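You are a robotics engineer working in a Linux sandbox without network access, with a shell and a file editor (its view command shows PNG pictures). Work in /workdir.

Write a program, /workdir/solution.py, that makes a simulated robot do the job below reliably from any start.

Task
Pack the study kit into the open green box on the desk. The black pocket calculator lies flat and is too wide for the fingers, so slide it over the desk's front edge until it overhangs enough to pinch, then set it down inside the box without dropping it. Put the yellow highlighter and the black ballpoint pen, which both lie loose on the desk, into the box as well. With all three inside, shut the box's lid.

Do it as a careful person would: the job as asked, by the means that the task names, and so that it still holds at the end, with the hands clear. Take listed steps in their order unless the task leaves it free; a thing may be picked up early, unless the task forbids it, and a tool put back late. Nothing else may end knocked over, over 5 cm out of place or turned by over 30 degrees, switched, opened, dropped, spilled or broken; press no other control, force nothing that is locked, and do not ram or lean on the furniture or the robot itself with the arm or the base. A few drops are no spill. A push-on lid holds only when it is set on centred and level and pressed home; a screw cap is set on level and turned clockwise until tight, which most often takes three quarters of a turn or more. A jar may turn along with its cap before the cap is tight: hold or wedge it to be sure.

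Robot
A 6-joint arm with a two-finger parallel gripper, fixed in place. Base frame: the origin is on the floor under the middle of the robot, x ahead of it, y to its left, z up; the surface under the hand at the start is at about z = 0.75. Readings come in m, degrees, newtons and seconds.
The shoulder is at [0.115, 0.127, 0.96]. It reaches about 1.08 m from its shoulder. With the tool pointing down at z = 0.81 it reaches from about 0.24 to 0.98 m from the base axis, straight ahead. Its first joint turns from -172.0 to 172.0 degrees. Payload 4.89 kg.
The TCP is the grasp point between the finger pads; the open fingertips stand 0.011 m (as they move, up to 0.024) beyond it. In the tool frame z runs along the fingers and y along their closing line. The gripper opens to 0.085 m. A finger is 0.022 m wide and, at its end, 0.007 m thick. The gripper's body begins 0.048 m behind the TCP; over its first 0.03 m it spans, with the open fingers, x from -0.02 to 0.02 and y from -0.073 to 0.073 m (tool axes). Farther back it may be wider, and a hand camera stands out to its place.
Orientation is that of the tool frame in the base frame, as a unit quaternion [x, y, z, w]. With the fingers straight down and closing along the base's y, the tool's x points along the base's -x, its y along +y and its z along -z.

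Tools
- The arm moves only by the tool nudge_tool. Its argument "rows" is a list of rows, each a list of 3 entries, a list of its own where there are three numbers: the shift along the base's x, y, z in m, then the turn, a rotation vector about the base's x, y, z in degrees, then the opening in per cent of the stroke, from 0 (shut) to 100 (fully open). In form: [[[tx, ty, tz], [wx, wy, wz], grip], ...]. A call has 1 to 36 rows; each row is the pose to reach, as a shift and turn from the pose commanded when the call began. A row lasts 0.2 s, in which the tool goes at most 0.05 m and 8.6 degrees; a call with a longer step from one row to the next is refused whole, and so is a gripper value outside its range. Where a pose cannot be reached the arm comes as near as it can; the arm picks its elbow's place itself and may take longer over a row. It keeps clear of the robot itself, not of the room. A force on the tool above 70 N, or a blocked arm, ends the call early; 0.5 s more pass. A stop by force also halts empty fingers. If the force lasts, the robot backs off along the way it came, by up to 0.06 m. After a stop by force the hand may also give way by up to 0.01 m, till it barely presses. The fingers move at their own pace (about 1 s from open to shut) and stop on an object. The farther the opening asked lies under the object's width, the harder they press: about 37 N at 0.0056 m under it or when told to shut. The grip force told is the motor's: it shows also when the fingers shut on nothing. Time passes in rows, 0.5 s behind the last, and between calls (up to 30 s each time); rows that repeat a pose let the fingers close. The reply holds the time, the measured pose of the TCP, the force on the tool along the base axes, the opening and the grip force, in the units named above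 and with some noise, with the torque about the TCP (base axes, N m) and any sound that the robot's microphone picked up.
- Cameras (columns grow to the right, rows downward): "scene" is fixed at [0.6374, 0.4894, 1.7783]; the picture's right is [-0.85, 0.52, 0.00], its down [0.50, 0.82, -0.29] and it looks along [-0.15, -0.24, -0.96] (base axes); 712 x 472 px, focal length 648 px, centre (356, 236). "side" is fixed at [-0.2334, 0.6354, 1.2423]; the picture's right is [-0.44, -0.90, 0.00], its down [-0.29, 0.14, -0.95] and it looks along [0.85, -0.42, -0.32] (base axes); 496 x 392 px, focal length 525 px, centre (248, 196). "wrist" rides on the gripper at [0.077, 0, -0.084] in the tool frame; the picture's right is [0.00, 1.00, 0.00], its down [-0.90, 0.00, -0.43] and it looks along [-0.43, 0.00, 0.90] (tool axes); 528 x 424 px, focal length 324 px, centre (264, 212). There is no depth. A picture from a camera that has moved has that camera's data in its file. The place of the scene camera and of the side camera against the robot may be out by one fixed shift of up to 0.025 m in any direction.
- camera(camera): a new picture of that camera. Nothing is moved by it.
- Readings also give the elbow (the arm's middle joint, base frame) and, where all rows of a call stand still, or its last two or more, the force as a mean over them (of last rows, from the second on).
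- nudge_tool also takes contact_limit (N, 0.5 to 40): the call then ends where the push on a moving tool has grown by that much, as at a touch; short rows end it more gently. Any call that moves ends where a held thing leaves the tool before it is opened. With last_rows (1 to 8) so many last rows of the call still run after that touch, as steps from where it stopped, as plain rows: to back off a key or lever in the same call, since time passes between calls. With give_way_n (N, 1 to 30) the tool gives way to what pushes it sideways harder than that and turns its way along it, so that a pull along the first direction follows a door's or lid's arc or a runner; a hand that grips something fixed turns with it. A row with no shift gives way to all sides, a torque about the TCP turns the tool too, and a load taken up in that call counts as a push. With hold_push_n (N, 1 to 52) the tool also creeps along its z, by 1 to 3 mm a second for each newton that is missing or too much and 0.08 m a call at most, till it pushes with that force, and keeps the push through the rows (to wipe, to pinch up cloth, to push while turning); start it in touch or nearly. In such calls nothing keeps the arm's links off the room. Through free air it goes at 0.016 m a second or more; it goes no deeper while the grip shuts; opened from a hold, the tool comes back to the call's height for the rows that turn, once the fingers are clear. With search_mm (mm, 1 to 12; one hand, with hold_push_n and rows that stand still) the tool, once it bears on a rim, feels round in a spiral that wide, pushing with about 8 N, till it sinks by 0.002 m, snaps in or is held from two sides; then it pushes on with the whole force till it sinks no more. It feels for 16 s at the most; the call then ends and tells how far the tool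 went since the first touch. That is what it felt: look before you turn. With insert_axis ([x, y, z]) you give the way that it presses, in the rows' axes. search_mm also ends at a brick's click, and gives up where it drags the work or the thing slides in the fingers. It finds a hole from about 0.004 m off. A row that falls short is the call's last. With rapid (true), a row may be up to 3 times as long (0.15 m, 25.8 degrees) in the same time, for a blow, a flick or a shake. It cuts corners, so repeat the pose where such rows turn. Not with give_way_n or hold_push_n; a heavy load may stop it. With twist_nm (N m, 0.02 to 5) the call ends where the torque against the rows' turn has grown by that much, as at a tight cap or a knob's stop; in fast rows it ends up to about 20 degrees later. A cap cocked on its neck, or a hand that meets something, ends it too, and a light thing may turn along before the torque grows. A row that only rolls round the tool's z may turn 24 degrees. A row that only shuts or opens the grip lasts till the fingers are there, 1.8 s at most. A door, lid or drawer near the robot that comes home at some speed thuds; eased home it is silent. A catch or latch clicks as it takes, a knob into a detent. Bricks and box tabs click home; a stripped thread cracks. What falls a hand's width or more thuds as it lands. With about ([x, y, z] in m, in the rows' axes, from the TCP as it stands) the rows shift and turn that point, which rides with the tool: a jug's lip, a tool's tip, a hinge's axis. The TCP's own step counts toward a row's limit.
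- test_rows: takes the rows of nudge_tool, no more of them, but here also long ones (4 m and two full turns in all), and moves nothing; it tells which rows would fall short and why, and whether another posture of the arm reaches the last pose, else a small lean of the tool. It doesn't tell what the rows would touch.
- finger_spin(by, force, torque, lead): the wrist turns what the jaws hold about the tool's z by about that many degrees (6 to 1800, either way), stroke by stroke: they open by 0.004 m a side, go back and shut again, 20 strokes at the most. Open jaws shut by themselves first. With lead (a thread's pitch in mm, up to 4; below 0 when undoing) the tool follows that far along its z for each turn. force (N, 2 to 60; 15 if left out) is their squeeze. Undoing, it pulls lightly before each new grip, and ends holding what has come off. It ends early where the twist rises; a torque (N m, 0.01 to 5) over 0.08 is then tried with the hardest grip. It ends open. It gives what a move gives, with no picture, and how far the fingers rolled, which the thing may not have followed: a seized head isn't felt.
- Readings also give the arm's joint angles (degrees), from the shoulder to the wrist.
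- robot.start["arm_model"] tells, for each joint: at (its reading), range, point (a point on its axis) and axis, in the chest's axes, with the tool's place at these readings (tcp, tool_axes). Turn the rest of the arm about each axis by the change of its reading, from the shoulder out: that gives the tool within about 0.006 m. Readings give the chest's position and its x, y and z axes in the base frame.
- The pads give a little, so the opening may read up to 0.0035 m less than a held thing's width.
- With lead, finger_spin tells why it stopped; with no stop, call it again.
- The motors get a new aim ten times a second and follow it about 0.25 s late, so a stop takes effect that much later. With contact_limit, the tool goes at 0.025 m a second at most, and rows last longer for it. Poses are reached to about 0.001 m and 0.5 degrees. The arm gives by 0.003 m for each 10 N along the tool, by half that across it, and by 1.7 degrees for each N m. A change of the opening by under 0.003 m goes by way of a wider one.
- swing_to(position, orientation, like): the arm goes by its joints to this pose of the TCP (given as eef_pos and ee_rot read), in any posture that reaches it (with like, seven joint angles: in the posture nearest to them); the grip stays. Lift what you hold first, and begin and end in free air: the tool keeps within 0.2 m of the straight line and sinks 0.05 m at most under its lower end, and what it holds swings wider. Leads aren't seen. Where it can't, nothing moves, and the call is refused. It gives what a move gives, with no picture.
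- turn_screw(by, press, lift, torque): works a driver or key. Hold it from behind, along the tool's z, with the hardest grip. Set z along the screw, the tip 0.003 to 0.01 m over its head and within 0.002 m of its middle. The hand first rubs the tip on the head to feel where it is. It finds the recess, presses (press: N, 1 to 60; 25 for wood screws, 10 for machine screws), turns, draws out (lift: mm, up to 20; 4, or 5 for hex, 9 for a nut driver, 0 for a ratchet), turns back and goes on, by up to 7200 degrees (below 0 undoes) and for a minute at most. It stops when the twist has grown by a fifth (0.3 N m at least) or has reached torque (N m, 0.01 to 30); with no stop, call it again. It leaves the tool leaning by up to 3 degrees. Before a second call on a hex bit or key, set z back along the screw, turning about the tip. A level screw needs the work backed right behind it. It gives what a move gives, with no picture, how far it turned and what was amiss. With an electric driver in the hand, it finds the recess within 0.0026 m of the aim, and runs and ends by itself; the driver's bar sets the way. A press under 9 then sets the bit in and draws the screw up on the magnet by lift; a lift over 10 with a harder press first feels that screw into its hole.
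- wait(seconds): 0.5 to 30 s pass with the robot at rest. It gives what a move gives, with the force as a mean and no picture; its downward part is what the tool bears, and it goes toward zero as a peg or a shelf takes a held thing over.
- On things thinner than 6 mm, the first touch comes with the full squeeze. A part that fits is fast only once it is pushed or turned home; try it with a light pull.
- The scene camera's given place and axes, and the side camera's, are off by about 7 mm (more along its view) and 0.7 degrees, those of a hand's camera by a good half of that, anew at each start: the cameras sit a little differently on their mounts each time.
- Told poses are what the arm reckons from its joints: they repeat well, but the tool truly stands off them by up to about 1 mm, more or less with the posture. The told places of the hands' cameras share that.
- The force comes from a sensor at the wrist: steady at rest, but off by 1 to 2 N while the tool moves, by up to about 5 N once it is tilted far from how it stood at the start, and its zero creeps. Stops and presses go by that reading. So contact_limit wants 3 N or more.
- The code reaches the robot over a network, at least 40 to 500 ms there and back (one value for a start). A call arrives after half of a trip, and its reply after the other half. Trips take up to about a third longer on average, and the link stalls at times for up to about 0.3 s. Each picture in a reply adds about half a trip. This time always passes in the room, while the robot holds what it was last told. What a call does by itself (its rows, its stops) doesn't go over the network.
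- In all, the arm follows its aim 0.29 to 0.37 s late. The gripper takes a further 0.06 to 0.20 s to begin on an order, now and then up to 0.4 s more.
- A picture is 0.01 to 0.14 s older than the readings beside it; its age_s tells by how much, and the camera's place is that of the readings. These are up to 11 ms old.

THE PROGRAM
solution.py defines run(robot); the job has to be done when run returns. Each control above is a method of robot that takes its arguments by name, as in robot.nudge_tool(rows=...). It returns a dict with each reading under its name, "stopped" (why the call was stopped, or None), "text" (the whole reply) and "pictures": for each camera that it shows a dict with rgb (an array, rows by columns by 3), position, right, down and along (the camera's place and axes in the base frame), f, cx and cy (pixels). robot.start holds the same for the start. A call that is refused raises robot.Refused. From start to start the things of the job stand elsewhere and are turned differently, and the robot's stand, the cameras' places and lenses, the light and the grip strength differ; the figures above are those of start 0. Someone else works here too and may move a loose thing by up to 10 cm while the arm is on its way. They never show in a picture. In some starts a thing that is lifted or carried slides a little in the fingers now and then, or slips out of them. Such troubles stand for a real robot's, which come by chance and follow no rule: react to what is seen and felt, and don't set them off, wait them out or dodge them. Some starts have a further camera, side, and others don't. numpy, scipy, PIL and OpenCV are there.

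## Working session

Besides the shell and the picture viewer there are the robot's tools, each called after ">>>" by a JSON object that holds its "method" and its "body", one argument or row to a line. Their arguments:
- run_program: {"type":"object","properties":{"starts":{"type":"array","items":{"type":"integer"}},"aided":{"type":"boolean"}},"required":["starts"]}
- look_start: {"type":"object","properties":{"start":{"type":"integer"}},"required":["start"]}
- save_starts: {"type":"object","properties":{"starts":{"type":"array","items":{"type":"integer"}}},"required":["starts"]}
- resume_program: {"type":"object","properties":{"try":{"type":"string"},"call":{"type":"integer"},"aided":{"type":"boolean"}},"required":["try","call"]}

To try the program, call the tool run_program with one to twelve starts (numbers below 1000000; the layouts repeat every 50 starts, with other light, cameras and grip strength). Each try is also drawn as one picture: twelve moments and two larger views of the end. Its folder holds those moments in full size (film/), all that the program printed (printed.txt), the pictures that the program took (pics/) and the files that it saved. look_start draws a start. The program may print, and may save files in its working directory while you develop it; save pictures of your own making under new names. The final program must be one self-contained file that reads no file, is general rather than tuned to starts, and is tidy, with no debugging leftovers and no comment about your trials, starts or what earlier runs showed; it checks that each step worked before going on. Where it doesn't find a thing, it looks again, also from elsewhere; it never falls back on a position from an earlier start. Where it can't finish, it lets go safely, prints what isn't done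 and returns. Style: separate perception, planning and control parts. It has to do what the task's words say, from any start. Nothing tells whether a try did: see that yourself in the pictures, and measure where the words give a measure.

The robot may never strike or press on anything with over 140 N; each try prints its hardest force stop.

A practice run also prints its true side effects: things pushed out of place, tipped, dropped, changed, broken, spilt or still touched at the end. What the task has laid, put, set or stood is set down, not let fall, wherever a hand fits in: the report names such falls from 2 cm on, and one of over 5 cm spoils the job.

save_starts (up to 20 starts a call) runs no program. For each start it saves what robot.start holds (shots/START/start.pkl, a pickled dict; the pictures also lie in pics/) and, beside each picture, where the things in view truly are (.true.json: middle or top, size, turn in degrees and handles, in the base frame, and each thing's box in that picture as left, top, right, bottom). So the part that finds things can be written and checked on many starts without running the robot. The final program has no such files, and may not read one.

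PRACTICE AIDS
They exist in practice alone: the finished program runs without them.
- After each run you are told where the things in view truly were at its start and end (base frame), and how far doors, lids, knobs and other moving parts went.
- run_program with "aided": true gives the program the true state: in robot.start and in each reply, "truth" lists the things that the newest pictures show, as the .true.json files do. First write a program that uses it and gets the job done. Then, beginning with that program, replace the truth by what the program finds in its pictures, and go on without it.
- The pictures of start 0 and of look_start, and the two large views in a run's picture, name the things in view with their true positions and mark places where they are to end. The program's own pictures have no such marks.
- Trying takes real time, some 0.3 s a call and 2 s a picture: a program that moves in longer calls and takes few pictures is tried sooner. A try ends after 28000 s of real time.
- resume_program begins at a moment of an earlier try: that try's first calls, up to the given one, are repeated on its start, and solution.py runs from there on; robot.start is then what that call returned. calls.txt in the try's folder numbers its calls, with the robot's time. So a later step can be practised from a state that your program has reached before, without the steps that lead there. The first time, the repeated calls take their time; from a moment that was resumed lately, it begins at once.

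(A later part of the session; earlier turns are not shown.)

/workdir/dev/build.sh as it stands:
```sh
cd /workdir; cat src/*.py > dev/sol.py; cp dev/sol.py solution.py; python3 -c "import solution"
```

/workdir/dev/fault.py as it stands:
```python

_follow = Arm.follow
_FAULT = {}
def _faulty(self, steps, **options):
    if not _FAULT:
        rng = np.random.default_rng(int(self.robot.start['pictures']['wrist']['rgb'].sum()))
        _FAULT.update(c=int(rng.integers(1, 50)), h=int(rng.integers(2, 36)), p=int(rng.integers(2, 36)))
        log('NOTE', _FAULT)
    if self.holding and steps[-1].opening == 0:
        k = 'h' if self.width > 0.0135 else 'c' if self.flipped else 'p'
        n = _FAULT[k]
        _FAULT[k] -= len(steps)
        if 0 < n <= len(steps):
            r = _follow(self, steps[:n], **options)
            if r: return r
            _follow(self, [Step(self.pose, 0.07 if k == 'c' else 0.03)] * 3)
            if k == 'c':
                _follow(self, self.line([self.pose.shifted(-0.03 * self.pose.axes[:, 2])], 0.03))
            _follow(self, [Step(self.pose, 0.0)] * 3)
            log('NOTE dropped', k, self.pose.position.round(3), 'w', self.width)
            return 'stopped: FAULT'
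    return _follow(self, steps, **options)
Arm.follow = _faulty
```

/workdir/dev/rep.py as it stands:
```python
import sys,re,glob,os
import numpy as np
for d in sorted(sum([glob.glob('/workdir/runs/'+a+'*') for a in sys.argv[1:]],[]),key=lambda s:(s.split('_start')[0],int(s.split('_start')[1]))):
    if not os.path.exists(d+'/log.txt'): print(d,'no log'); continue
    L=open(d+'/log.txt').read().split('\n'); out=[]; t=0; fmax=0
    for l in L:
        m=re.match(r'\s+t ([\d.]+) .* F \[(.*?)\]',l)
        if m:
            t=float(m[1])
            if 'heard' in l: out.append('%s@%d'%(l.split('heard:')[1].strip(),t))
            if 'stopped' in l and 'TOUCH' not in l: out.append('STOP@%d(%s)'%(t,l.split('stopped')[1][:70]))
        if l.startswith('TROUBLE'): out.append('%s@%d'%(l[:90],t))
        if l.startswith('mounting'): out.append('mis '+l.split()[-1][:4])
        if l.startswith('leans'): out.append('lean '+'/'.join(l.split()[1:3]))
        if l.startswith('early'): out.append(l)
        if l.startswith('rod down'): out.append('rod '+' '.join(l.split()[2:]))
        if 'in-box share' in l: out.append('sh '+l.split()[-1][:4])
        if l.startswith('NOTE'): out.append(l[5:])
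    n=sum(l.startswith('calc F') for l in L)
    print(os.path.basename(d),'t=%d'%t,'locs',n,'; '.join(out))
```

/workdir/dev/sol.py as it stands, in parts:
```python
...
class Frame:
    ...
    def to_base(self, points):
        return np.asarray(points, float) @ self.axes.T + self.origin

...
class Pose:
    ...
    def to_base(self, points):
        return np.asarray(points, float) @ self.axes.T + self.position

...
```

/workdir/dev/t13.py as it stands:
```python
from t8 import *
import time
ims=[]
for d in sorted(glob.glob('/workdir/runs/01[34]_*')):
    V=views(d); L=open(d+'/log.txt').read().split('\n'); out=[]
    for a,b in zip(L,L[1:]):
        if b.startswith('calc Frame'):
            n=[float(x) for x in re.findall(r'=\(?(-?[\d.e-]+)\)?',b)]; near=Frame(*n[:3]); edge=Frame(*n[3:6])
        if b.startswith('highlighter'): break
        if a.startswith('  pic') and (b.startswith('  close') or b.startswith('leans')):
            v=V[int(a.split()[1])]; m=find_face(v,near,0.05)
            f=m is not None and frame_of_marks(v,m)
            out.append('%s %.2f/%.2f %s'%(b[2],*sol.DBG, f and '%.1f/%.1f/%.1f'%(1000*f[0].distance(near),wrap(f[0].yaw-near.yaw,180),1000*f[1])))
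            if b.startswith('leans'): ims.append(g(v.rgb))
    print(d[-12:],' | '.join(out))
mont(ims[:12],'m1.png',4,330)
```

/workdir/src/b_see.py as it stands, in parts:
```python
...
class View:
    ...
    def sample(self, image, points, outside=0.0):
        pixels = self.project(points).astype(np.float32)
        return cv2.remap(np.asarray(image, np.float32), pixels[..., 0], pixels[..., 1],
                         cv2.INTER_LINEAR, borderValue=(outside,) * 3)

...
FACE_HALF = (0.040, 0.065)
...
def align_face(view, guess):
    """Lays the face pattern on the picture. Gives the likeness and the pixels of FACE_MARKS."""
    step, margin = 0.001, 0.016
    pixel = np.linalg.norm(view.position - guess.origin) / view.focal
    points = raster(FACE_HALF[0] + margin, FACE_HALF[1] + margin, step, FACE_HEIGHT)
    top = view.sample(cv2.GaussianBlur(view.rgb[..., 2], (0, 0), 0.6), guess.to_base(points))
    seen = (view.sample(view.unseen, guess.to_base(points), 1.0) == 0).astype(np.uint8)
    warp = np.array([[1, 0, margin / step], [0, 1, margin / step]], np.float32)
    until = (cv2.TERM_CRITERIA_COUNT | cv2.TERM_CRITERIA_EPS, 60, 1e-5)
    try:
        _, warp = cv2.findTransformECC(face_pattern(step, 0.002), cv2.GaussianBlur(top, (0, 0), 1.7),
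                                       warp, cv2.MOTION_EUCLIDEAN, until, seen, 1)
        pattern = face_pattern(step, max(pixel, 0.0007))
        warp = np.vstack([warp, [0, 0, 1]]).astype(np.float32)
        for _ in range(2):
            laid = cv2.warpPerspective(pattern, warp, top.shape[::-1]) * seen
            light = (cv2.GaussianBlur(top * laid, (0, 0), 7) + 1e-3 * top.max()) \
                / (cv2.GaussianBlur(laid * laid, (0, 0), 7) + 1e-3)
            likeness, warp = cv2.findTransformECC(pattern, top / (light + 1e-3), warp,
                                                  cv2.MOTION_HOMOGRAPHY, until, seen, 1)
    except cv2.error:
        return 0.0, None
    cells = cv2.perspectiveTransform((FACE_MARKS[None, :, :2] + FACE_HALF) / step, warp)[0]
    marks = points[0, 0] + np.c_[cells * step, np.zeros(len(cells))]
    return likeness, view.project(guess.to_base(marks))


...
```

```bash
cd /workdir && python3 - <<'EOF'
p='src/b_see.py'
s=open(p).read()
s=s.replace('''    seen = (view.sample(view.unseen, guess.to_base(points), 1.0) == 0).astype(np.uint8)
    warp =''','''    glare = np.percentile(top[(abs(points[..., :2]) < FACE_HALF).all(axis=-1)], 85)
    top = np.minimum(top, np.float32(glare))
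    seen = (view.sample(view.unseen, guess.to_base(points), 1.0) == 0).astype(np.uint8)
    warp =''')
open(p,'w').write(s)
EOF
sh dev/build.sh; cd dev; python3 t13.py | grep -E "start51|start39|start208"; cd ..; cat dev/sol.py dev/fault.py > solution.py
```

```text
/013_start39 c 0.56/0.96 55.7/0.3/0.7 | c 0.63/0.95 1.6/-0.6/1.3 | c 0.61/0.96 1.2/-0.3/1.1 | a 0.84/0.98 0.8/-0.1/0.4
014_start208 c 0.58/0.94 0.2/-0.6/1.3 | c 0.64/0.95 0.9/-0.3/0.8 | a 0.90/0.98 0.5/-0.1/0.5
/014_start51 c 0.39/0.99 84.0/3.3/3.5 | c 0.41/0.88 1.1/0.4/1.0 | c 0.60/0.96 0.7/0.5/1.1 | a 0.85/0.98 1.1/0.3/0.6
```

>>> {"method": "run_program", "body": {
  "starts": [27,29,30,31,32,36,37,54],
  "aided": true
}}

```text
start 27: the program ran to its end; ended at 334 s after 158 calls; force stops 0; side effects: ballpoint was dropped, not set down; highlighter was let fall 2 cm into its place; ballpoint pen was let fall 10 cm into its place; picture: runs/015_start27/film.png
truly, at the start (base frame, m): calculator middle [0.528, 0.226, 0.756], turned -138.0 degrees; keepsake box top [0.555, 0.453, 0.753], turned 180.0 degrees; highlighter middle [0.595, 0.053, 0.757], turned -90.0 degrees; keepsake box middle [0.555, 0.453, 0.788], turned -90.0 degrees; ballpoint pen middle [0.602, -0.097, 0.754], turned -90.0 degrees; keepsake box lid middle [0.656, 0.453, 0.896], turned to 105.0 degrees (shut 0.0, open 105.0); fan rotor middle [0.474, -0.372, 0.838], turned to -0.0 degrees (shut 0.0, open 360.0); desk fan middle [0.477, -0.372, 0.809], turned -90.0 degrees
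truly, at the end (base frame, m): calculator middle [0.528, 0.448, 0.77], turned 180.0 degrees; highlighter middle [0.546, 0.448, 0.761], turned 0.0 degrees; keepsake box middle [0.539, 0.452, 0.788], turned -90.0 degrees; ballpoint pen middle [0.533, 0.449, 0.758], turned 1.0 degrees; keepsake box lid middle [0.539, 0.452, 0.833], turned to -0.0 degrees (shut 0.0, open 105.0); lid middle [0.716, 0.655, 0.923], turned -90.0 degrees; lamp head middle [0.81, 0.596, 1.206], turned to 0.0 degrees (shut 0.0, open 60.0); water bottle middle [0.716, 0.655, 0.839], turned -90.0 degrees; lid middle [0.718, 0.745, 0.92], turned -90.0 degrees; enter key middle [0.792, 0.532, 0.774], slid to -0.0 (shut 0.0, open 0.003); snack pouch middle [0.558, 0.837, 1.128], turned 0.0 degrees; laptop middle [0.81, 0.258, 0.821], turned -90.0 degrees; flask middle [0.718, 0.745, 0.841], turned -90.0 degrees; laptop stand middle [0.805, 0.258, 0.797], turned -90.0 degrees; laptop lid middle [0.932, 0.258, 0.991], turned to 114.0 degrees (shut 0.0, open 114.0)
truly, parts that move: keepsake box lid turns from 0 (shut) to 105 (open) degrees: 105 at the start, -0 to 105 on the way, -0 at the end; fan rotor turns from 0 (shut) to 360 (open) degrees: -0 at the start, -0 to -0 on the way, -0 at the end; lamp head turns from 0 (shut) to 60 (open) degrees: 0 at the start, 0 to 0 on the way, 0 at the end; laptop lid turns from 0 (shut) to 114 (open) degrees: 114 at the start, 114 to 114 on the way, 114 at the end; laptop power button slides from 0 (shut) to 2 (open) mm: -0 at the start, -0 to -0 on the way, -0 at the end; enter key slides from 0 (shut) to 3 (open) mm: -0 at the start, -0 to -0 on the way, -0 at the end; left mouse button slides from 0 (shut) to 1 (open) mm: -0 at the start, -0 to -0 on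 the way, -0 at the end; lamp button slides from 0 (shut) to 2 (open) mm: -0 at the start, -0 to -0 on the way, -0 at the end
Trouble: the calculator slipped out.
Trouble: the arm was stopped: FAULT.
Trouble: the arm was stopped: FAULT.
Trouble: the lid isn't shut.
The calculator, the highlighter and the pen are in the box, and its lid is shut.

start 29: the program ran to its end; ended at 405 s after 188 calls; force stops 0; side effects: highlighter was dropped, not set down; highlighter was let fall 10 cm into its place; ballpoint pen was let fall 5 cm into its place; picture: runs/015_start29/film.png
truly, at the start (base frame, m): calculator middle [0.509, 0.219, 0.756], turned 87.0 degrees; keepsake box top [0.555, 0.453, 0.753], turned 180.0 degrees; highlighter middle [0.595, 0.053, 0.757], turned -90.0 degrees; keepsake box middle [0.555, 0.453, 0.788], turned -90.0 degrees; ballpoint pen middle [0.602, -0.097, 0.754], turned -90.0 degrees; keepsake box lid middle [0.656, 0.453, 0.896], turned to 105.0 degrees (shut 0.0, open 105.0); lid middle [0.47, 0.835, 1.161], turned 0.0 degrees; glue bottle middle [0.47, 0.835, 1.108], turned 0.0 degrees
truly, at the end (base frame, m): calculator middle [0.601, 0.454, 0.793], turned -180.0 degrees; keepsake box top [0.555, 0.453, 0.753], turned -180.0 degrees; highlighter middle [0.535, 0.426, 0.761], turned -1.0 degrees; keepsake box middle [0.555, 0.453, 0.788], turned -90.0 degrees; ballpoint pen middle [0.547, 0.45, 0.758], turned -1.0 degrees; keepsake box lid middle [0.657, 0.453, 0.896], turned to 105.0 degrees (shut 0.0, open 105.0); lid middle [0.716, 0.655, 0.923], turned -90.0 degrees; lamp head middle [0.81, 0.596, 1.206], turned to 0.0 degrees (shut 0.0, open 60.0); water bottle middle [0.716, 0.655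, 0.839], turned -90.0 degrees; lid middle [0.718, 0.745, 0.92], turned -90.0 degrees; snack pouch middle [0.558, 0.837, 1.128], turned 0.0 degrees; glue bottle middle [0.47, 0.835, 1.108], turned 0.0 degrees; lid middle [0.47, 0.835, 1.161], turned 0.0 degrees; laptop middle [0.81, 0.258, 0.821], turned -90.0 degrees; flask middle [0.718, 0.745, 0.841], turned -90.0 degrees; laptop stand middle [0.805, 0.258, 0.797], turned -90.0 degrees
truly, parts that move: keepsake box lid turns from 0 (shut) to 105 (open) degrees: 105 at the start, 105 to 105 on the way, 105 at the end; lamp head turns from 0 (shut) to 60 (open) degrees: 0 at the start, 0 to 0 on the way, 0 at the end; laptop lid turns from 0 (shut) to 114 (open) degrees: 114 at the start, 114 to 114 on the way, 114 at the end; enter key slides from 0 (shut) to 3 (open) mm: -0 at the start, -0 to -0 on the way, -0 at the end; laptop power button slides from 0 (shut) to 2 (open) mm: -0 at the start, -0 to -0 on the way, -0 at the end; left mouse button slides from 0 (shut) to 1 (open) mm: -0 at the start, -0 to -0 on the way, -0 at the end; lamp button slides from 0 (shut) to 2 (open) mm: -0 at the start, -0 to -0 on the way, -0 at the end; space key slides from 0 (shut) to 3 (open) mm: -0 at the start, -0 to -0 on the way, -0 at the end
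Trouble: the calculator slipped out.
Trouble: the calculator wasn't found.
Trouble: the calculator wasn't found.
Trouble: the calculator wasn't found.
Trouble: the calculator wasn't found.
Trouble: the arm was stopped: FAULT.
Trouble: the pen is no longer where it was.
Trouble: the arm was stopped: FAULT.
Not done: the box lacks the calculator, so its lid is left open.

start 30: the program ran to its end; ended at 307 s after 144 calls; force stops 0; side effects: ballpoint was dropped, not set down; ballpoint pen was let fall 9 cm into its place; picture: runs/015_start30/film.png
truly, at the start (base frame, m): calculator middle [0.54, 0.206, 0.756], turned -144.0 degrees; keepsake box top [0.555, 0.453, 0.753], turned 180.0 degrees; highlighter middle [0.595, 0.053, 0.757], turned -90.0 degrees; keepsake box middle [0.555, 0.453, 0.788], turned -90.0 degrees; ballpoint pen middle [0.602, -0.097, 0.754], turned -90.0 degrees; keepsake box lid middle [0.656, 0.453, 0.896], turned to 105.0 degrees (shut 0.0, open 105.0); lid middle [0.47, 0.835, 1.161], turned 0.0 degrees; glue bottle middle [0.47, 0.835, 1.108], turned 0.0 degrees
truly, at the end (base frame, m): calculator middle [0.579, 0.448, 0.76], turned 0.0 degrees; highlighter middle [0.582, 0.449, 0.773], turned 180.0 degrees; keepsake box middle [0.555, 0.453, 0.788], turned -90.0 degrees; ballpoint pen middle [0.516, 0.45, 0.758], turned -179.0 degrees; keepsake box lid middle [0.555, 0.453, 0.833], turned to -0.0 degrees (shut 0.0, open 105.0); lid middle [0.716, 0.655, 0.923], turned -90.0 degrees; lamp head middle [0.81, 0.596, 1.206], turned to 0.0 degrees (shut 0.0, open 60.0); water bottle middle [0.716, 0.655, 0.839], turned -90.0 degrees; lid middle [0.718, 0.745, 0.92], turned -90.0 degrees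; enter key middle [0.792, 0.532, 0.774], slid to -0.0 (shut 0.0, open 0.003); snack pouch middle [0.558, 0.837, 1.128], turned 0.0 degrees; glue bottle middle [0.47, 0.835, 1.108], turned 0.0 degrees; lid middle [0.47, 0.835, 1.161], turned 0.0 degrees; laptop middle [0.81, 0.258, 0.821], turned -90.0 degrees; flask middle [0.718, 0.745, 0.841], turned -90.0 degrees; laptop stand middle [0.805, 0.258, 0.797], turned -90.0 degrees
truly, parts that move: keepsake box lid turns from 0 (shut) to 105 (open) degrees: 105 at the start, -0 to 105 on the way, -0 at the end; lamp head turns from 0 (shut) to 60 (open) degrees: 0 at the start, 0 to 0 on the way, 0 at the end; laptop lid turns from 0 (shut) to 114 (open) degrees: 114 at the start, 114 to 114 on the way, 114 at the end; laptop power button slides from 0 (shut) to 2 (open) mm: -0 at the start, -0 to -0 on the way, -0 at the end; enter key slides from 0 (shut) to 3 (open) mm: -0 at the start, -0 to -0 on the way, -0 at the end; left mouse button slides from 0 (shut) to 1 (open) mm: -0 at the start, -0 to -0 on the way, -0 at the end; space key slides from 0 (shut) to 3 (open) mm: -0 at the start, -0 to -0 on the way, -0 at the end; phone stand plate turns from 0 (shut) to 50 (open) degrees: -0 at the start, -0 to -0 on the way, -0 at the end
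Trouble: the arm was stopped: FAULT.
Trouble: the arm was stopped: FAULT.
Trouble: the pen slipped out.
The calculator, the highlighter and the pen are in the box, and its lid is shut.

start 31: the program ran to its end; ended at 401 s after 154 calls; force stops 0; side effects: ballpoint was dropped, not set down; ballpoint pen was let fall 6 cm into its place; picture: runs/015_start31/film.png
truly, at the start (base frame, m): calculator middle [0.539, 0.227, 0.756], turned -14.0 degrees; keepsake box top [0.555, 0.453, 0.753], turned 180.0 degrees; highlighter middle [0.595, 0.053, 0.757], turned -90.0 degrees; keepsake box middle [0.555, 0.453, 0.788], turned -90.0 degrees; ballpoint pen middle [0.602, -0.097, 0.754], turned -90.0 degrees; keepsake box lid middle [0.656, 0.453, 0.896], turned to 105.0 degrees (shut 0.0, open 105.0)
truly, at the end (base frame, m): calculator middle [0.582, 0.452, 0.76], turned 180.0 degrees; highlighter middle [0.527, 0.454, 0.761], turned 180.0 degrees; keepsake box middle [0.554, 0.453, 0.788], turned -90.0 degrees; ballpoint pen middle [0.514, 0.426, 0.758], turned 178.0 degrees; keepsake box lid middle [0.554, 0.453, 0.833], turned to -0.0 degrees (shut 0.0, open 105.0); lid middle [0.716, 0.655, 0.923], turned -90.0 degrees; lamp head middle [0.81, 0.596, 1.206], turned to 0.0 degrees (shut 0.0, open 60.0); water bottle middle [0.716, 0.655, 0.839], turned -90.0 degrees; lid middle [0.718, 0.745, 0.92], turned -90.0 degrees; enter key middle [0.792, 0.532, 0.774], slid to -0.0 (shut 0.0, open 0.003); laptop middle [0.81, 0.258, 0.821], turned -90.0 degrees; flask middle [0.718, 0.745, 0.841], turned -90.0 degrees; laptop stand middle [0.805, 0.258, 0.797], turned -90.0 degrees; laptop lid middle [0.932, 0.258, 0.991],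 turned to 114.0 degrees (shut 0.0, open 114.0)
truly, parts that move: keepsake box lid turns from 0 (shut) to 105 (open) degrees: 105 at the start, -0 to 105 on the way, -0 at the end; lamp head turns from 0 (shut) to 60 (open) degrees: 0 at the start, 0 to 0 on the way, 0 at the end; laptop lid turns from 0 (shut) to 114 (open) degrees: 114 at the start, 114 to 114 on the way, 114 at the end; laptop power button slides from 0 (shut) to 2 (open) mm: -0 at the start, -0 to -0 on the way, -0 at the end; enter key slides from 0 (shut) to 3 (open) mm: -0 at the start, -0 to -0 on the way, -0 at the end; left mouse button slides from 0 (shut) to 1 (open) mm: -0 at the start, -0 to -0 on the way, -0 at the end; space key slides from 0 (shut) to 3 (open) mm: -0 at the start, -0 to -0 on the way, -0 at the end; desk drawer slides from 0 (shut) to 320 (open) mm: 0 at the start, 0 to 0 on the way, 0 at the end
Trouble: the calculator slipped out.
Trouble: the arm was stopped: FAULT.
Trouble: the arm was stopped: FAULT.
The calculator, the highlighter and the pen are in the box, and its lid is shut.

start 32: the program ran to its end; ended at 432 s after 189 calls; force stops 0; side effects: none; picture: runs/015_start32/film.png
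truly, at the start (base frame, m): calculator middle [0.53, 0.223, 0.756], turned -148.0 degrees; keepsake box top [0.555, 0.453, 0.753], turned 180.0 degrees; highlighter middle [0.595, 0.053, 0.757], turned -90.0 degrees; keepsake box middle [0.555, 0.453, 0.788], turned -90.0 degrees; ballpoint pen middle [0.602, -0.097, 0.754], turned -90.0 degrees; keepsake box lid middle [0.656, 0.453, 0.896], turned to 105.0 degrees (shut 0.0, open 105.0)
truly, at the end (base frame, m): calculator middle [0.582, 0.453, 0.76], turned 1.0 degrees; highlighter middle [0.589, 0.45, 0.773], turned -179.0 degrees; keepsake box middle [0.557, 0.453, 0.788], turned -90.0 degrees; ballpoint pen middle [0.559, 0.452, 0.77], turned -180.0 degrees; keepsake box lid middle [0.557, 0.453, 0.833], turned to -0.0 degrees (shut 0.0, open 105.0); lid middle [0.716, 0.655, 0.923], turned -90.0 degrees; lamp head middle [0.81, 0.596, 1.206], turned to 0.0 degrees (shut 0.0, open 60.0); water bottle middle [0.716, 0.655, 0.839], turned -90.0 degrees; lid middle [0.718, 0.745, 0.92], turned -90.0 degrees; enter key middle [0.792, 0.532, 0.774], slid to -0.0 (shut 0.0, open 0.003); laptop middle [0.81, 0.258, 0.821], turned -90.0 degrees; flask middle [0.718, 0.745, 0.841], turned -90.0 degrees; laptop stand middle [0.805, 0.258, 0.797], turned -90.0 degrees; laptop lid middle [0.932, 0.258, 0.991], turned to 114.0 degrees (shut 0.0, open 114.0)
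truly, parts that move: keepsake box lid turns from 0 (shut) to 105 (open) degrees: 105 at the start, -0 to 105 on the way, -0 at the end; lamp head turns from 0 (shut) to 60 (open) degrees: 0 at the start, 0 to 0 on the way, 0 at the end; laptop lid turns from 0 (shut) to 114 (open) degrees: 114 at the start, 114 to 114 on the way, 114 at the end; laptop power button slides from 0 (shut) to 2 (open) mm: -0 at the start, -0 to -0 on the way, -0 at the end; enter key slides from 0 (shut) to 3 (open) mm: -0 at the start, -0 to -0 on the way, -0 at the end; left mouse button slides from 0 (shut) to 1 (open) mm: -0 at the start, -0 to -0 on the way, -0 at the end; space key slides from 0 (shut) to 3 (open) mm: -0 at the start, -0 to -0 on the way, -0 at the end; desk drawer slides from 0 (shut) to 320 (open) mm: 0 at the start, 0 to 0 on the way, 0 at the end
Trouble: the arm was stopped: FAULT.
Trouble: the arm was stopped: FAULT.
Trouble: the arm was stopped: FAULT.
The calculator, the highlighter and the pen are in the box, and its lid is shut.

start 36: the program ran to its end; ended at 454 s after 180 calls; force stops 0; side effects: ballpoint was dropped, not set down; ballpoint pen was let fall 6 cm into its place; picture: runs/015_start36/film.png
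truly, at the start (base frame, m): calculator middle [0.585, 0.152, 0.756], turned 165.0 degrees; keepsake box top [0.605, 0.403, 0.753], turned 180.0 degrees; highlighter middle [0.645, 0.003, 0.757], turned -90.0 degrees; keepsake box middle [0.605, 0.403, 0.788], turned -90.0 degrees; ballpoint pen middle [0.652, -0.147, 0.754], turned -90.0 degrees; keepsake box lid middle [0.706, 0.403, 0.896], turned to 105.0 degrees (shut 0.0, open 105.0); glue bottle middle [0.52, 0.785, 1.108], turned 0.0 degrees
truly, at the end (base frame, m): calculator middle [0.632, 0.403, 0.76], turned -2.0 degrees; highlighter middle [0.636, 0.397, 0.773], turned 179.0 degrees; keepsake box middle [0.608, 0.403, 0.788], turned -90.0 degrees; ballpoint pen middle [0.595, 0.374, 0.77], turned 0.0 degrees; keepsake box lid middle [0.608, 0.403, 0.833], turned to -0.0 degrees (shut 0.0, open 105.0); lid middle [0.766, 0.605, 0.923], turned -90.0 degrees; lamp head middle [0.86, 0.545, 1.206], turned to 0.0 degrees (shut 0.0, open 60.0); water bottle middle [0.766, 0.605, 0.839], turned -90.0 degrees; enter key middle [0.842, 0.482, 0.774], slid to -0.0 (shut 0.0, open 0.003); glue bottle middle [0.52, 0.785, 1.108], turned 0.0 degrees; laptop middle [0.86, 0.208, 0.821], turned -90.0 degrees; flask middle [0.768, 0.695, 0.841], turned -90.0 degrees; laptop stand middle [0.855, 0.208, 0.797], turned -90.0 degrees; laptop lid middle [0.982, 0.208, 0.991], turned to 114.0 degrees (shut 0.0, open 114.0)
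truly, parts that move: keepsake box lid turns from 0 (shut) to 105 (open) degrees: 105 at the start, -0 to 105 on the way, -0 at the end; lamp head turns from 0 (shut) to 60 (open) degrees: 0 at the start, 0 to 0 on the way, 0 at the end; laptop lid turns from 0 (shut) to 114 (open) degrees: 114 at the start, 114 to 114 on the way, 114 at the end; laptop power button slides from 0 (shut) to 2 (open) mm: -0 at the start, -0 to -0 on the way, -0 at the end; enter key slides from 0 (shut) to 3 (open) mm: -0 at the start, -0 to -0 on the way, -0 at the end; left mouse button slides from 0 (shut) to 1 (open) mm: -0 at the start, -0 to -0 on the way, -0 at the end; space key slides from 0 (shut) to 3 (open) mm: -0 at the start, -0 to -0 on the way, -0 at the end; desk drawer slides from 0 (shut) to 320 (open) mm: 0 at the start, 0 to 0 on the way, 0 at the end
Trouble: the arm was stopped: FAULT.
Trouble: the arm was stopped: FAULT.
Trouble: the arm was stopped: FAULT.
The calculator, the highlighter and the pen are in the box, and its lid is shut.

start 37: the program ran to its end; ended at 334 s after 155 calls; force stops 0; side effects: highlighter was let fall 4 cm into its place; picture: runs/015_start37/film.png
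truly, at the start (base frame, m): calculator middle [0.537, 0.227, 0.756], turned 160.0 degrees; keepsake box top [0.555, 0.453, 0.753], turned 180.0 degrees; highlighter middle [0.595, 0.053, 0.757], turned -90.0 degrees; keepsake box middle [0.555, 0.453, 0.788], turned -90.0 degrees; ballpoint pen middle [0.602, -0.097, 0.754], turned -90.0 degrees; keepsake box lid middle [0.656, 0.453, 0.896], turned to 105.0 degrees (shut 0.0, open 105.0); laptop middle [0.811, 0.258, 0.821], turned -90.0 degrees; laptop lid middle [0.932, 0.258, 0.991], turned to 114.0 degrees (shut 0.0, open 114.0); laptop stand middle [0.805, 0.258, 0.797], turned -90.0 degrees; laptop power button middle [0.899, 0.108, 0.861], slid to -0.0 (shut 0.0, open 0.002)
truly, at the end (base frame, m): calculator middle [0.584, 0.455, 0.76], turned 1.0 degrees; keepsake box middle [0.558, 0.453, 0.788], turned -90.0 degrees; ballpoint pen middle [0.53, 0.451, 0.758], turned -179.0 degrees; keepsake box lid middle [0.558, 0.453, 0.833], turned to -0.0 degrees (shut 0.0, open 105.0); lid middle [0.716, 0.655, 0.923], turned -90.0 degrees; lamp head middle [0.81, 0.596, 1.206], turned to 0.0 degrees (shut 0.0, open 60.0); water bottle middle [0.716, 0.655, 0.839], turned -90.0 degrees; lid middle [0.718, 0.745, 0.92], turned -90.0 degrees; enter key middle [0.792, 0.532, 0.774], slid to -0.0 (shut 0.0, open 0.003); laptop middle [0.81, 0.258, 0.821], turned -90.0 degrees; flask middle [0.718, 0.745, 0.841], turned -90.0 degrees; laptop stand middle [0.805, 0.258, 0.797], turned -90.0 degrees; laptop lid middle [0.932, 0.258, 0.991], turned to 114.0 degrees (shut 0.0, open 114.0)
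truly, parts that move: keepsake box lid turns from 0 (shut) to 105 (open) degrees: 105 at the start, -0 to 105 on the way, -0 at the end; laptop lid turns from 0 (shut) to 114 (open) degrees: 114 at the start, 114 to 114 on the way, 114 at the end; laptop power button slides from 0 (shut) to 2 (open) mm: -0 at the start, -0 to -0 on the way, -0 at the end; lamp head turns from 0 (shut) to 60 (open) degrees: 0 at the start, 0 to 0 on the way, 0 at the end; enter key slides from 0 (shut) to 3 (open) mm: -0 at the start, -0 to -0 on the way, -0 at the end; left mouse button slides from 0 (shut) to 1 (open) mm: -0 at the start, -0 to -0 on the way, -0 at the end; lamp button slides from 0 (shut) to 2 (open) mm: -0 at the start, -0 to -0 on the way, -0 at the end; space key slides from 0 (shut) to 3 (open) mm: -0 at the start, -0 to -0 on the way, -0 at the end
Trouble: the calculator slipped out.
Trouble: the arm was stopped: FAULT.
Trouble: the arm was stopped: FAULT.
The calculator, the highlighter and the pen are in the box, and its lid is shut.

start 54: the program ran to its end; ended at 412 s after 163 calls; force stops 0; side effects: highlighter was dropped, not set down; highlighter was let fall 9 cm into its place; ballpoint pen was let fall 2 cm into its place; picture: runs/015_start54/film.png
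truly, at the start (base frame, m): calculator middle [0.592, 0.255, 0.756], turned 174.0 degrees; keepsake box top [0.605, 0.503, 0.753], turned 180.0 degrees; highlighter middle [0.645, 0.103, 0.757], turned -90.0 degrees; keepsake box middle [0.605, 0.503, 0.788], turned -90.0 degrees; ballpoint pen middle [0.652, -0.047, 0.754], turned -90.0 degrees; keepsake box lid middle [0.706, 0.503, 0.896], turned to 105.0 degrees (shut 0.0, open 105.0); fan rotor middle [0.524, -0.322, 0.838], turned to -0.0 degrees (shut 0.0, open 360.0); desk fan middle [0.527, -0.322, 0.809], turned -90.0 degrees
truly, at the end (base frame, m): calculator middle [0.641, 0.504, 0.796], turned 0.0 degrees; keepsake box top [0.605, 0.503, 0.753], turned 180.0 degrees; highlighter middle [0.622, 0.499, 0.761], turned 2.0 degrees; keepsake box middle [0.605, 0.503, 0.788], turned -90.0 degrees; ballpoint pen middle [0.6, 0.501, 0.758], turned -177.0 degrees; keepsake box lid middle [0.706, 0.503, 0.896], turned to 105.0 degrees (shut 0.0, open 105.0); lid middle [0.766, 0.705, 0.923], turned -90.0 degrees; lamp head middle [0.86, 0.645, 1.206], turned to 0.0 degrees (shut 0.0, open 60.0); water bottle middle [0.766, 0.705, 0.839], turned -90.0 degrees; flask middle [0.768, 0.795, 0.841], turned -90.0 degrees; laptop middle [0.86, 0.308, 0.821], turned -90.0 degrees; laptop stand middle [0.855, 0.308, 0.797], turned -90.0 degrees; laptop lid middle [0.982, 0.308, 0.991], turned to 114.0 degrees (shut 0.0, open 114.0)
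truly, parts that move: keepsake box lid turns from 0 (shut) to 105 (open) degrees: 105 at the start, 105 to 105 on the way, 105 at the end; fan rotor turns from 0 (shut) to 360 (open) degrees: -0 at the start, -0 to -0 on the way, -0 at the end; lamp head turns from 0 (shut) to 60 (open) degrees: 0 at the start, 0 to 0 on the way, 0 at the end; laptop lid turns from 0 (shut) to 114 (open) degrees: 114 at the start, 114 to 114 on the way, 114 at the end; laptop power button slides from 0 (shut) to 2 (open) mm: -0 at the start, -0 to -0 on the way, -0 at the end; enter key slides from 0 (shut) to 3 (open) mm: -0 at the start, -0 to -0 on the way, -0 at the end; left mouse button slides from 0 (shut) to 1 (open) mm: -0 at the start, -0 to -0 on the way, -0 at the end; lamp button slides from 0 (shut) to 2 (open) mm: -0 at the start, -0 to -0 on the way, -0 at the end
Trouble: the calculator slipped out.
Trouble: the arm fell short of its aim.
Trouble: the calculator wasn't found.
Trouble: the calculator wasn't found.
Trouble: the calculator wasn't found.
Trouble: the highlighter slipped out.
Trouble: the arm was stopped: FAULT.
Not done: the box lacks the calculator, so its lid is left open.
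```

```bash
cd /workdir && sh dev/build.sh; python3 dev/rep.py 015 | cut -c1-900; for s in 27 54; do echo == $s; n=$(grep -n "NOTE dropped c" runs/015_start$s/log.txt | cut -d: -f1); sed -n "$((n-4)),$((n+26))p" runs/015_start$s/log.txt | cut -c1-230; done
```

```text
015_start27 t=333 locs 3 {'c': 32, 'h': 23, 'p': 28}; mis 0.22; press -0.7 0.6/-0.5 [0.68 0.96]; press -0.7 1.1/-0.3 [0.66 0.96]; lean 0.0/0.0; thud@116; dropped c [0.54  0.454 0.947] w 0.0; early 0.1200; TROUBLE the calculator slipped out@120; touch -1.4; mid 1.00/0.00; thud, thud@165; dropped h [0.541 0.33  0.875] w 0.0; TROUBLE the arm was stopped: FAULT@168; touch -1.4; mid 1.00/0.00; rod 0.0439 -16.0; sh 1.0; touch -0.9; mid 1.00/0.00; thud@243; dropped p [0.548 0.454 0.875] w 0.0; TROUBLE the arm was stopped: FAULT@245; sh 1.0; TROUBLE the lid isn't shut@308; thud@329
015_start29 t=404 locs 3 {'c': 34, 'h': 27, 'p': 5}; mis 0.12; press -0.7 1.2/0.3 [0.53 0.93]; press -0.8 0.6/0.7 [0.65 0.95]; lean 0.0/0.0; dropped c [0.54  0.453 0.939] w 0.0; early 0.1115; TROUBLE the calculator slipped out@118; TROUBLE the calculator wasn't found@161; TROUBLE the calculator wasn't found@193; TROUBLE the calculator wasn't found@225; TROUBLE the calculator wasn't found@257; touch -1.2; mid 1.00/0.00; thud@288; dropped h [0.539 0.431 0.875] w 0.0; TROUBLE the arm was stopped: FAULT@290; sh 0.98; TROUBLE the pen is no longer where it was@336; touch -0.7; mid 1.00/0.00; dropped p [ 0.531 -0.133  0.855] w 0.0; TROUBLE the arm was stopped: FAULT@363; touch -0.7; mid 1.00/0.00; rod 0.0502 0.0; sh 1.0
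015_start30 t=306 locs 3 {'c': 29, 'h': 20, 'p': 31}; mis 0.16; press -0.7 0.7/-0.4 [0.68 0.96]; press -0.7 0.7/-0.2 [0.65 0.96]; lean 0.0/0.0; thud@112; dropped c [0.536 0.446 0.951] w 0.0; TROUBLE the arm was stopped: FAULT@116; touch -1.3; mid 1.00/0.00; thud@160; dropped h [0.539 0.252 0.875] w 0.0; TROUBLE the arm was stopped: FAULT@162; touch -1.4; mid 1.00/0.00; rod 0.0186 -16.0; sh 1.0; touch -1.1; mid 1.00/0.00; dropped p [0.548 0.452 0.866] w 0.0; rod 0.0914 0.0; TROUBLE the pen slipped out@242; sh 1.0; thud@293
015_start31 t=399 locs 4 {'c': 42, 'h': 20, 'p': 24}; mis 0.19; press -1.1 65.7/-0.3 [0.48 0.84]; press -1.4 0.2/0.3 [0.63 0.94]; press -0.9 0.3/0.6 [0.63 0.95]; lean 0.0/0.0; dropped c [0.543 0.453 0.909] w 0.0; early 0.0803; TROUBLE the calculator slipped out@163; touch -1.5; mid 1.00/0.00; thud@220; dropped h [0.539 0.253 0.875] w 0.0; TROUBLE the arm was stopped: FAULT@222; touch -2.0; mid 1.00/0.00; rod 0.0400 -16.0; sh 1.0; touch -1.3; mid 1.00/0.00; dropped p [0.546 0.381 0.875] w 0.0; TROUBLE the arm was stopped: FAULT@322; sh 1.0; thud@385
015_start32 t=431 locs 5 {'c': 15, 'h': 3, 'p': 8}; mis 0.21; press -0.4 0.8/-0.5 [0.65 0.97]; press -0.2 0.5/-0.3 [0.66 0.96]; lean 0.0/0.0; dropped c [0.412 0.246 0.875] w 0.0; TROUBLE the arm was stopped: FAULT@122; press -0.3 1.8/0.3 [0.78 0.   0.  ]; lean 0.0/0.0; early 0.0021; touch -1.0; mid 1.00/0.00; dropped h [0.6   0.053 0.812] w 0.0; TROUBLE the arm was stopped: FAULT@269; touch -1.0; mid 1.00/0.00; rod 0.0192 -16.0; sh 1.0; touch -0.6; mid 1.00/0.00; thud@346; dropped p [ 0.596 -0.043  0.875] w 0.0; TROUBLE the arm was stopped: FAULT@349; touch -0.6; mid 1.00/0.00; rod 0.0160 0.0; sh 0.98; thud@417
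015_start36 t=453 locs 5 {'c': 17, 'h': 22, 'p': 24}; mis 0.16; press -0.9 0.4/-0.2 [0.58 0.96]; press -0.9 0.2/-0.1 [0.6  0.96]; lean 0.0/0.0; dropped c [0.47  0.216 0.906] w 0.0; TROUBLE the arm was stopped: FAULT@129; press -0.8 2.3/0.4 [0.8 0.  0. ]; lean 0.0/0.0; early 0.0001; touch -1.5; mid 1.00/0.00; thud@288; dropped h [0.593 0.253 0.875] w 0.0; TROUBLE the arm was stopped: FAULT@290; touch -1.3; mid 1.00/0.00; rod 0.0185 -16.0; sh 1.0; touch -1.2; mid 1.00/0.00; dropped p [0.599 0.33  0.875] w 0.0; TROUBLE the arm was stopped: FAULT@380; sh 1.0; thud@439
015_start37 t=333 locs 3 {'c': 36, 'h': 22, 'p': 3}; mis 0.12; press -0.5 0.4/-0.3 [0.64 0.95]; press -0.4 0.4/-0.1 [0.65 0.96]; lean 0.0/0.0; dropped c [0.541 0.453 0.932] w 0.0; early 0.1035; TROUBLE the calculator slipped out@124; touch -1.3; mid 1.00/0.00; thud@172; dropped h [0.539 0.33  0.875] w 0.0; TROUBLE the arm was stopped: FAULT@174; touch -1.1; mid 1.00/0.00; rod 0.0475 -16.0; sh 1.0; touch -0.7; mid 1.00/0.00; dropped p [ 0.604 -0.097  0.813] w 0.0; TROUBLE the arm was stopped: FAULT@251; touch -0.8; mid 1.00/0.00; rod 0.0108 0.0; sh 1.0; thud@320
015_start54 t=411 locs 2 {'c': 42, 'h': 33, 'p': 20}; mis 0.16; press -0.5 0.9/-0.3 [0.62 0.96]; lean 0.0/12.0; dropped c [0.593 0.504 0.916] w 0.0; early 0.0881; TROUBLE the calculator slipped out@112; TROUBLE the arm fell short of its aim@122; TROUBLE the calculator wasn't found@165; TROUBLE the calculator wasn't found@202; TROUBLE the calculator wasn't found@239; touch -1.3; mid 1.00/0.00; dropped h [0.598 0.503 0.863] w 0.0; rod 0.0890 -16.0; TROUBLE the highlighter slipped out@284; sh 1.0; touch -0.6; mid 1.00/0.00; thud@353; dropped p [0.595 0.329 0.875] w 0.0; TROUBLE the arm was stopped: FAULT@355; touch -0.9; mid 1.00/0.00; rod 0.0459 0.0; sh 1.0
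== 27
    t 113.8 1 [0.5568, 0.4539, 0.921] F [0.6, 2.0, -1.6] w 0.0119 34.5 q [38, 41, 0, 65, -47, -109, -57] 
    t 116.0 3 [0.5566, 0.4539, 0.9216] F [0.4, 2.1, -0.9] w 0.0697 0.1 q [38, 41, 0, 65, -47, -109, -57]  heard: thud
    t 117.9 6 [0.5403, 0.4539, 0.9466] F [0.1, 1.9, -1.1] w 0.0697 0.0 q [39, 39, 0, 65, -49, -110, -56] 
    t 120.2 3 [0.5403, 0.4539, 0.9466] F [-0.4, 2.0, -1.0] w 0.0 27.6 q [39, 39, 0, 65, -49, -110, -56] 
NOTE dropped c [0.54  0.454 0.947] w 0.0
early 0.1200
      truth ulator [0.604, 0.448, 0.794] 0.0 118| ighter [0.595, 0.053, 0.757] -90.0 90| ke box [0.555, 0.453, 0.788] -90.0 0| nt pen [0.602, -0.097, 0.754] -90.0 90| ox lid [0.657, 0.453, 0.896] 105.0 |
  pic 14
TROUBLE the calculator slipped out
    t 122.3 6 [0.5159, 0.454, 0.9848] F [1.1, 2.0, -1.0] w 0.0 28.5 q [40, 36, 0, 65, -53, -110, -55] 
    t 124.5 7 [0.5157, 0.4537, 1.0395] F [0.3, 1.9, -0.9] w 0.0 28.5 q [40, 34, 0, 59, -61, -110, -55] 
    t 127.8 13 [0.4799, 0.1494, 1.12] F [0.1, 2.9, -1.7] w 0.0853 0.0 q [4, -20, 0, 119, -11, -94, -88] 
    t 132.8 0 [0.4801, 0.1503, 1.1199] F [0.7, 1.0, 0.0] w 0.0853 0.1 q [2, -9, 0, 101, 92, 90, 92] 
    t 137.1 18 [0.5503, 0.4543, 1.0631] F [1.0, -0.5, 0.9] w 0.0853 0.0 q [30, 27, 0, 67, 86, 86, 29] 
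      truth ulator [0.604, 0.448, 0.794] 0.0 118| ighter [0.595, 0.053, 0.757] -90.0 90| ke box [0.555, 0.453, 0.788] -90.0 0| nt pen [0.602, -0.097, 0.754] -90.0 90| ox lid [0.657, 0.453, 0.896] 105.0 |
  pic 15
box Box(frame=Frame(x=(0.5568), y=(0.4537), yaw=(0.4924)), lid=(105.0026))
   grey share 0.5741
    t 138.4 2 [0.5519, 0.4531, 1.0634] F [1.0, -0.1, 0.6] w 0.0853 0.1 q [30, 26, 0, 67, 87, 86, 28] 
      truth ulator [0.604, 0.448, 0.794] 0.0 118| ighter [0.595, 0.053, 0.757] -90.0 90| ke box [0.555, 0.453, 0.788] -90.0 0| nt pen [0.602, -0.097, 0.754] -90.0 90| ox lid [0.657, 0.453, 0.896] 105.0 |
  pic 16
box Box(frame=Frame(x=(0.5565), y=(0.4537), yaw=(0.6019)), lid=(105.2225))
    t 143.0 18 [0.5872, -0.0503, 1.1485] F [0.7, 0.7, -0.3] w 0.0853 0.1 q [-20, 3, 0, 86, 89, 90, -20] 
      truth ulator [0.604, 0.448, 0.794] 0.0 118| ighter [0.595, 0.053, 0.757] -90.0 90| ke box [0.555, 0.453, 0.788] -90.0 0| nt pen [0.602, -0.097, 0.754] -90.0 90| ox lid [0.657, 0.453, 0.896] 105.0 |
  pic 17
highlighter Frame(x=(0.5990), y=(0.0535), yaw=(0.1119))
    t 147.6 13 [0.5995, 0.054, 0.875] F [0.8, -0.2, 0.1] w 0.0503 0.0 q [-8, 17, 0, 113, 130, 90, -8] 
    t 149.7 7 [0.5989, 0.0531, 0.8239] F [0.7, 0.0, 0.1] w 0.0503 0.0 q [-9, 22, 0, 115, 137, 90, -9] 
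      truth ulator [0.604, 0.448, 0.794] 0.0 118| ighter [0.595, 0.053, 0.757] -90.0 90| ke box [0.555, 0.453, 0.788] -90.0 0| nt pen [0.602, -0.097, 0.754] -90.0 90| ox lid [0.657, 0.453, 0.896] 105.0 |
  pic 18
  close Frame(x=(0.6003), y=(0.0533), yaw=(0.2401))
== 54
    t 105.8 9 [0.6101, 0.5032, 0.8909] F [3.2, -0.5, -2.2] w 0.012 25.7 q [38, 55, 0, 45, -54, -110, -56] 
    t 108.2 3 [0.61, 0.5035, 0.8906] F [3.3, -1.0, -1.4] w 0.0708 0.0 q [38, 54, 0, 45, -54, -109, -56] 
    t 110.1 5 [0.5937, 0.5037, 0.9159] F [3.4, -1.3, -1.4] w 0.0708 0.1 q [39, 52, 0, 46, -56, -110, -55] 
    t 112.7 3 [0.5938, 0.5037, 0.9159] F [3.3, -1.1, -1.6] w 0.0 21.1 q [39, 52, 0, 46, -56, -110, -55] 
NOTE dropped c [0.593 0.504 0.916] w 0.0
early 0.0881
      truth ulator [0.641, 0.504, 0.796] 0.0 90| ighter [0.645, 0.103, 0.757] -90.0 90| ke box [0.605, 0.503, 0.788] -90.0 0| nt pen [0.652, -0.047, 0.754] -90.0 90| ox lid [0.706, 0.503, 0.896] 105.0 |
  pic 12
TROUBLE the calculator slipped out
    t 115.8 6 [0.5701, 0.504, 0.9542] F [3.2, -1.2, -1.7] w 0.0 20.8 q [41, 48, 0, 47, -59, -110, -54] 
    t 118.0 8 [0.5692, 0.5021, 1.0183] F [3.7, -1.2, -1.4] w 0.0 20.7 q [41, 47, 0, 40, -66, -110, -54] 
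    t 122.0 15 [0.4797, 0.1488, 1.0982] F [5.8, -1.6, -3.7] w 0.0848 0.1 q [4, -20, 0, 123, -7, -92, -89] 
TROUBLE the arm fell short of its aim
    t 124.2 6 [0.4797, 0.1497, 1.1193] F [5.7, -1.8, -4.2] w 0.0848 0.1 q [4, -21, 0, 120, -11, -94, -88] 
    t 130.3 0 [0.4802, 0.1498, 1.1195] F [0.6, 0.7, -0.1] w 0.0848 0.0 q [2, -9, 0, 102, 92, 90, 92] 
    t 134.9 18 [0.5991, 0.5031, 1.0632] F [0.0, 0.5, 0.7] w 0.0848 0.0 q [31, 37, 0, 50, 81, 86, 31] 
      truth ulator [0.641, 0.504, 0.796] 0.0 90| ighter [0.645, 0.103, 0.757] -90.0 90| ke box [0.605, 0.503, 0.788] -90.0 0| nt pen [0.652, -0.047, 0.754] -90.0 90| ox lid [0.706, 0.503, 0.896] 105.0 |
  pic 13
box Box(frame=Frame(x=(0.6051), y=(0.5032), yaw=(-0.0263)), lid=(105.1398))
   grey share 0.2251
    t 139.1 13 [0.5477, 0.2201, 1.1491] F [0.6, 0.8, 0.0] w 0.0848 0.1 q [10, 4, 0, 85, 89, 90, 10] 
      truth ulator [0.641, 0.504, 0.796] 0.0 90| ighter [0.645, 0.103, 0.757] -90.0 90| ke box [0.605, 0.503, 0.788] -90.0 0| nt pen [0.652, -0.047, 0.754] -90.0 90| ox lid [0.706, 0.503, 0.896] 105.0 |
  pic 14
    t 145.1 11 [0.5476, 0.4503, 1.1489] F [0.7, 0.1, 0.4] w 0.0848 0.1 q [31, 22, 0, 62, 84, 90, 31] 
      truth ulator [0.641, 0.504, 0.796] 0.0 90| ighter [0.645, 0.103, 0.757] -90.0 90| ke box [0.605, 0.503, 0.788] -90.0 0| nt pen [0.652, -0.047, 0.754] -90.0 90| ox lid [0.706, 0.503, 0.896] 105.0 |
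  pic 15
    t 151.8 18 [0.5875, -0.0505, 1.1491] F [0.6, 0.5, 0.1] w 0.0848 0.1 q [-20, 3, 0, 86, 89, 90, -20] 
      truth ulator [0.641, 0.504, 0.796] 0.0 90| ighter [0.645, 0.103, 0.757] -90.0 90| ke box [0.605, 0.503, 0.788] -90.0 0| nt pen [0.652, -0.047, 0.754] -90.0 90| ox lid [0.706, 0.503, 0.896] 105.0 |
  pic 16
    t 157.8 14 [0.6338, 0.1549, 1.1491] F [0.7, 0.3, 0.2] w 0.0848 0.1 q [2, 12, 0, 76, 88, 90, -57] 
      truth ulator [0.641, 0.504, 0.796] 0.0 90| ighter [0.645, 0.103, 0.757] -90.0 90| ke box [0.605, 0.503, 0.788] -90.0 0| nt pen [0.652, -0.047, 0.754] -90.0 90| ox lid [0.706, 0.503, 0.896] 105.0 |
```

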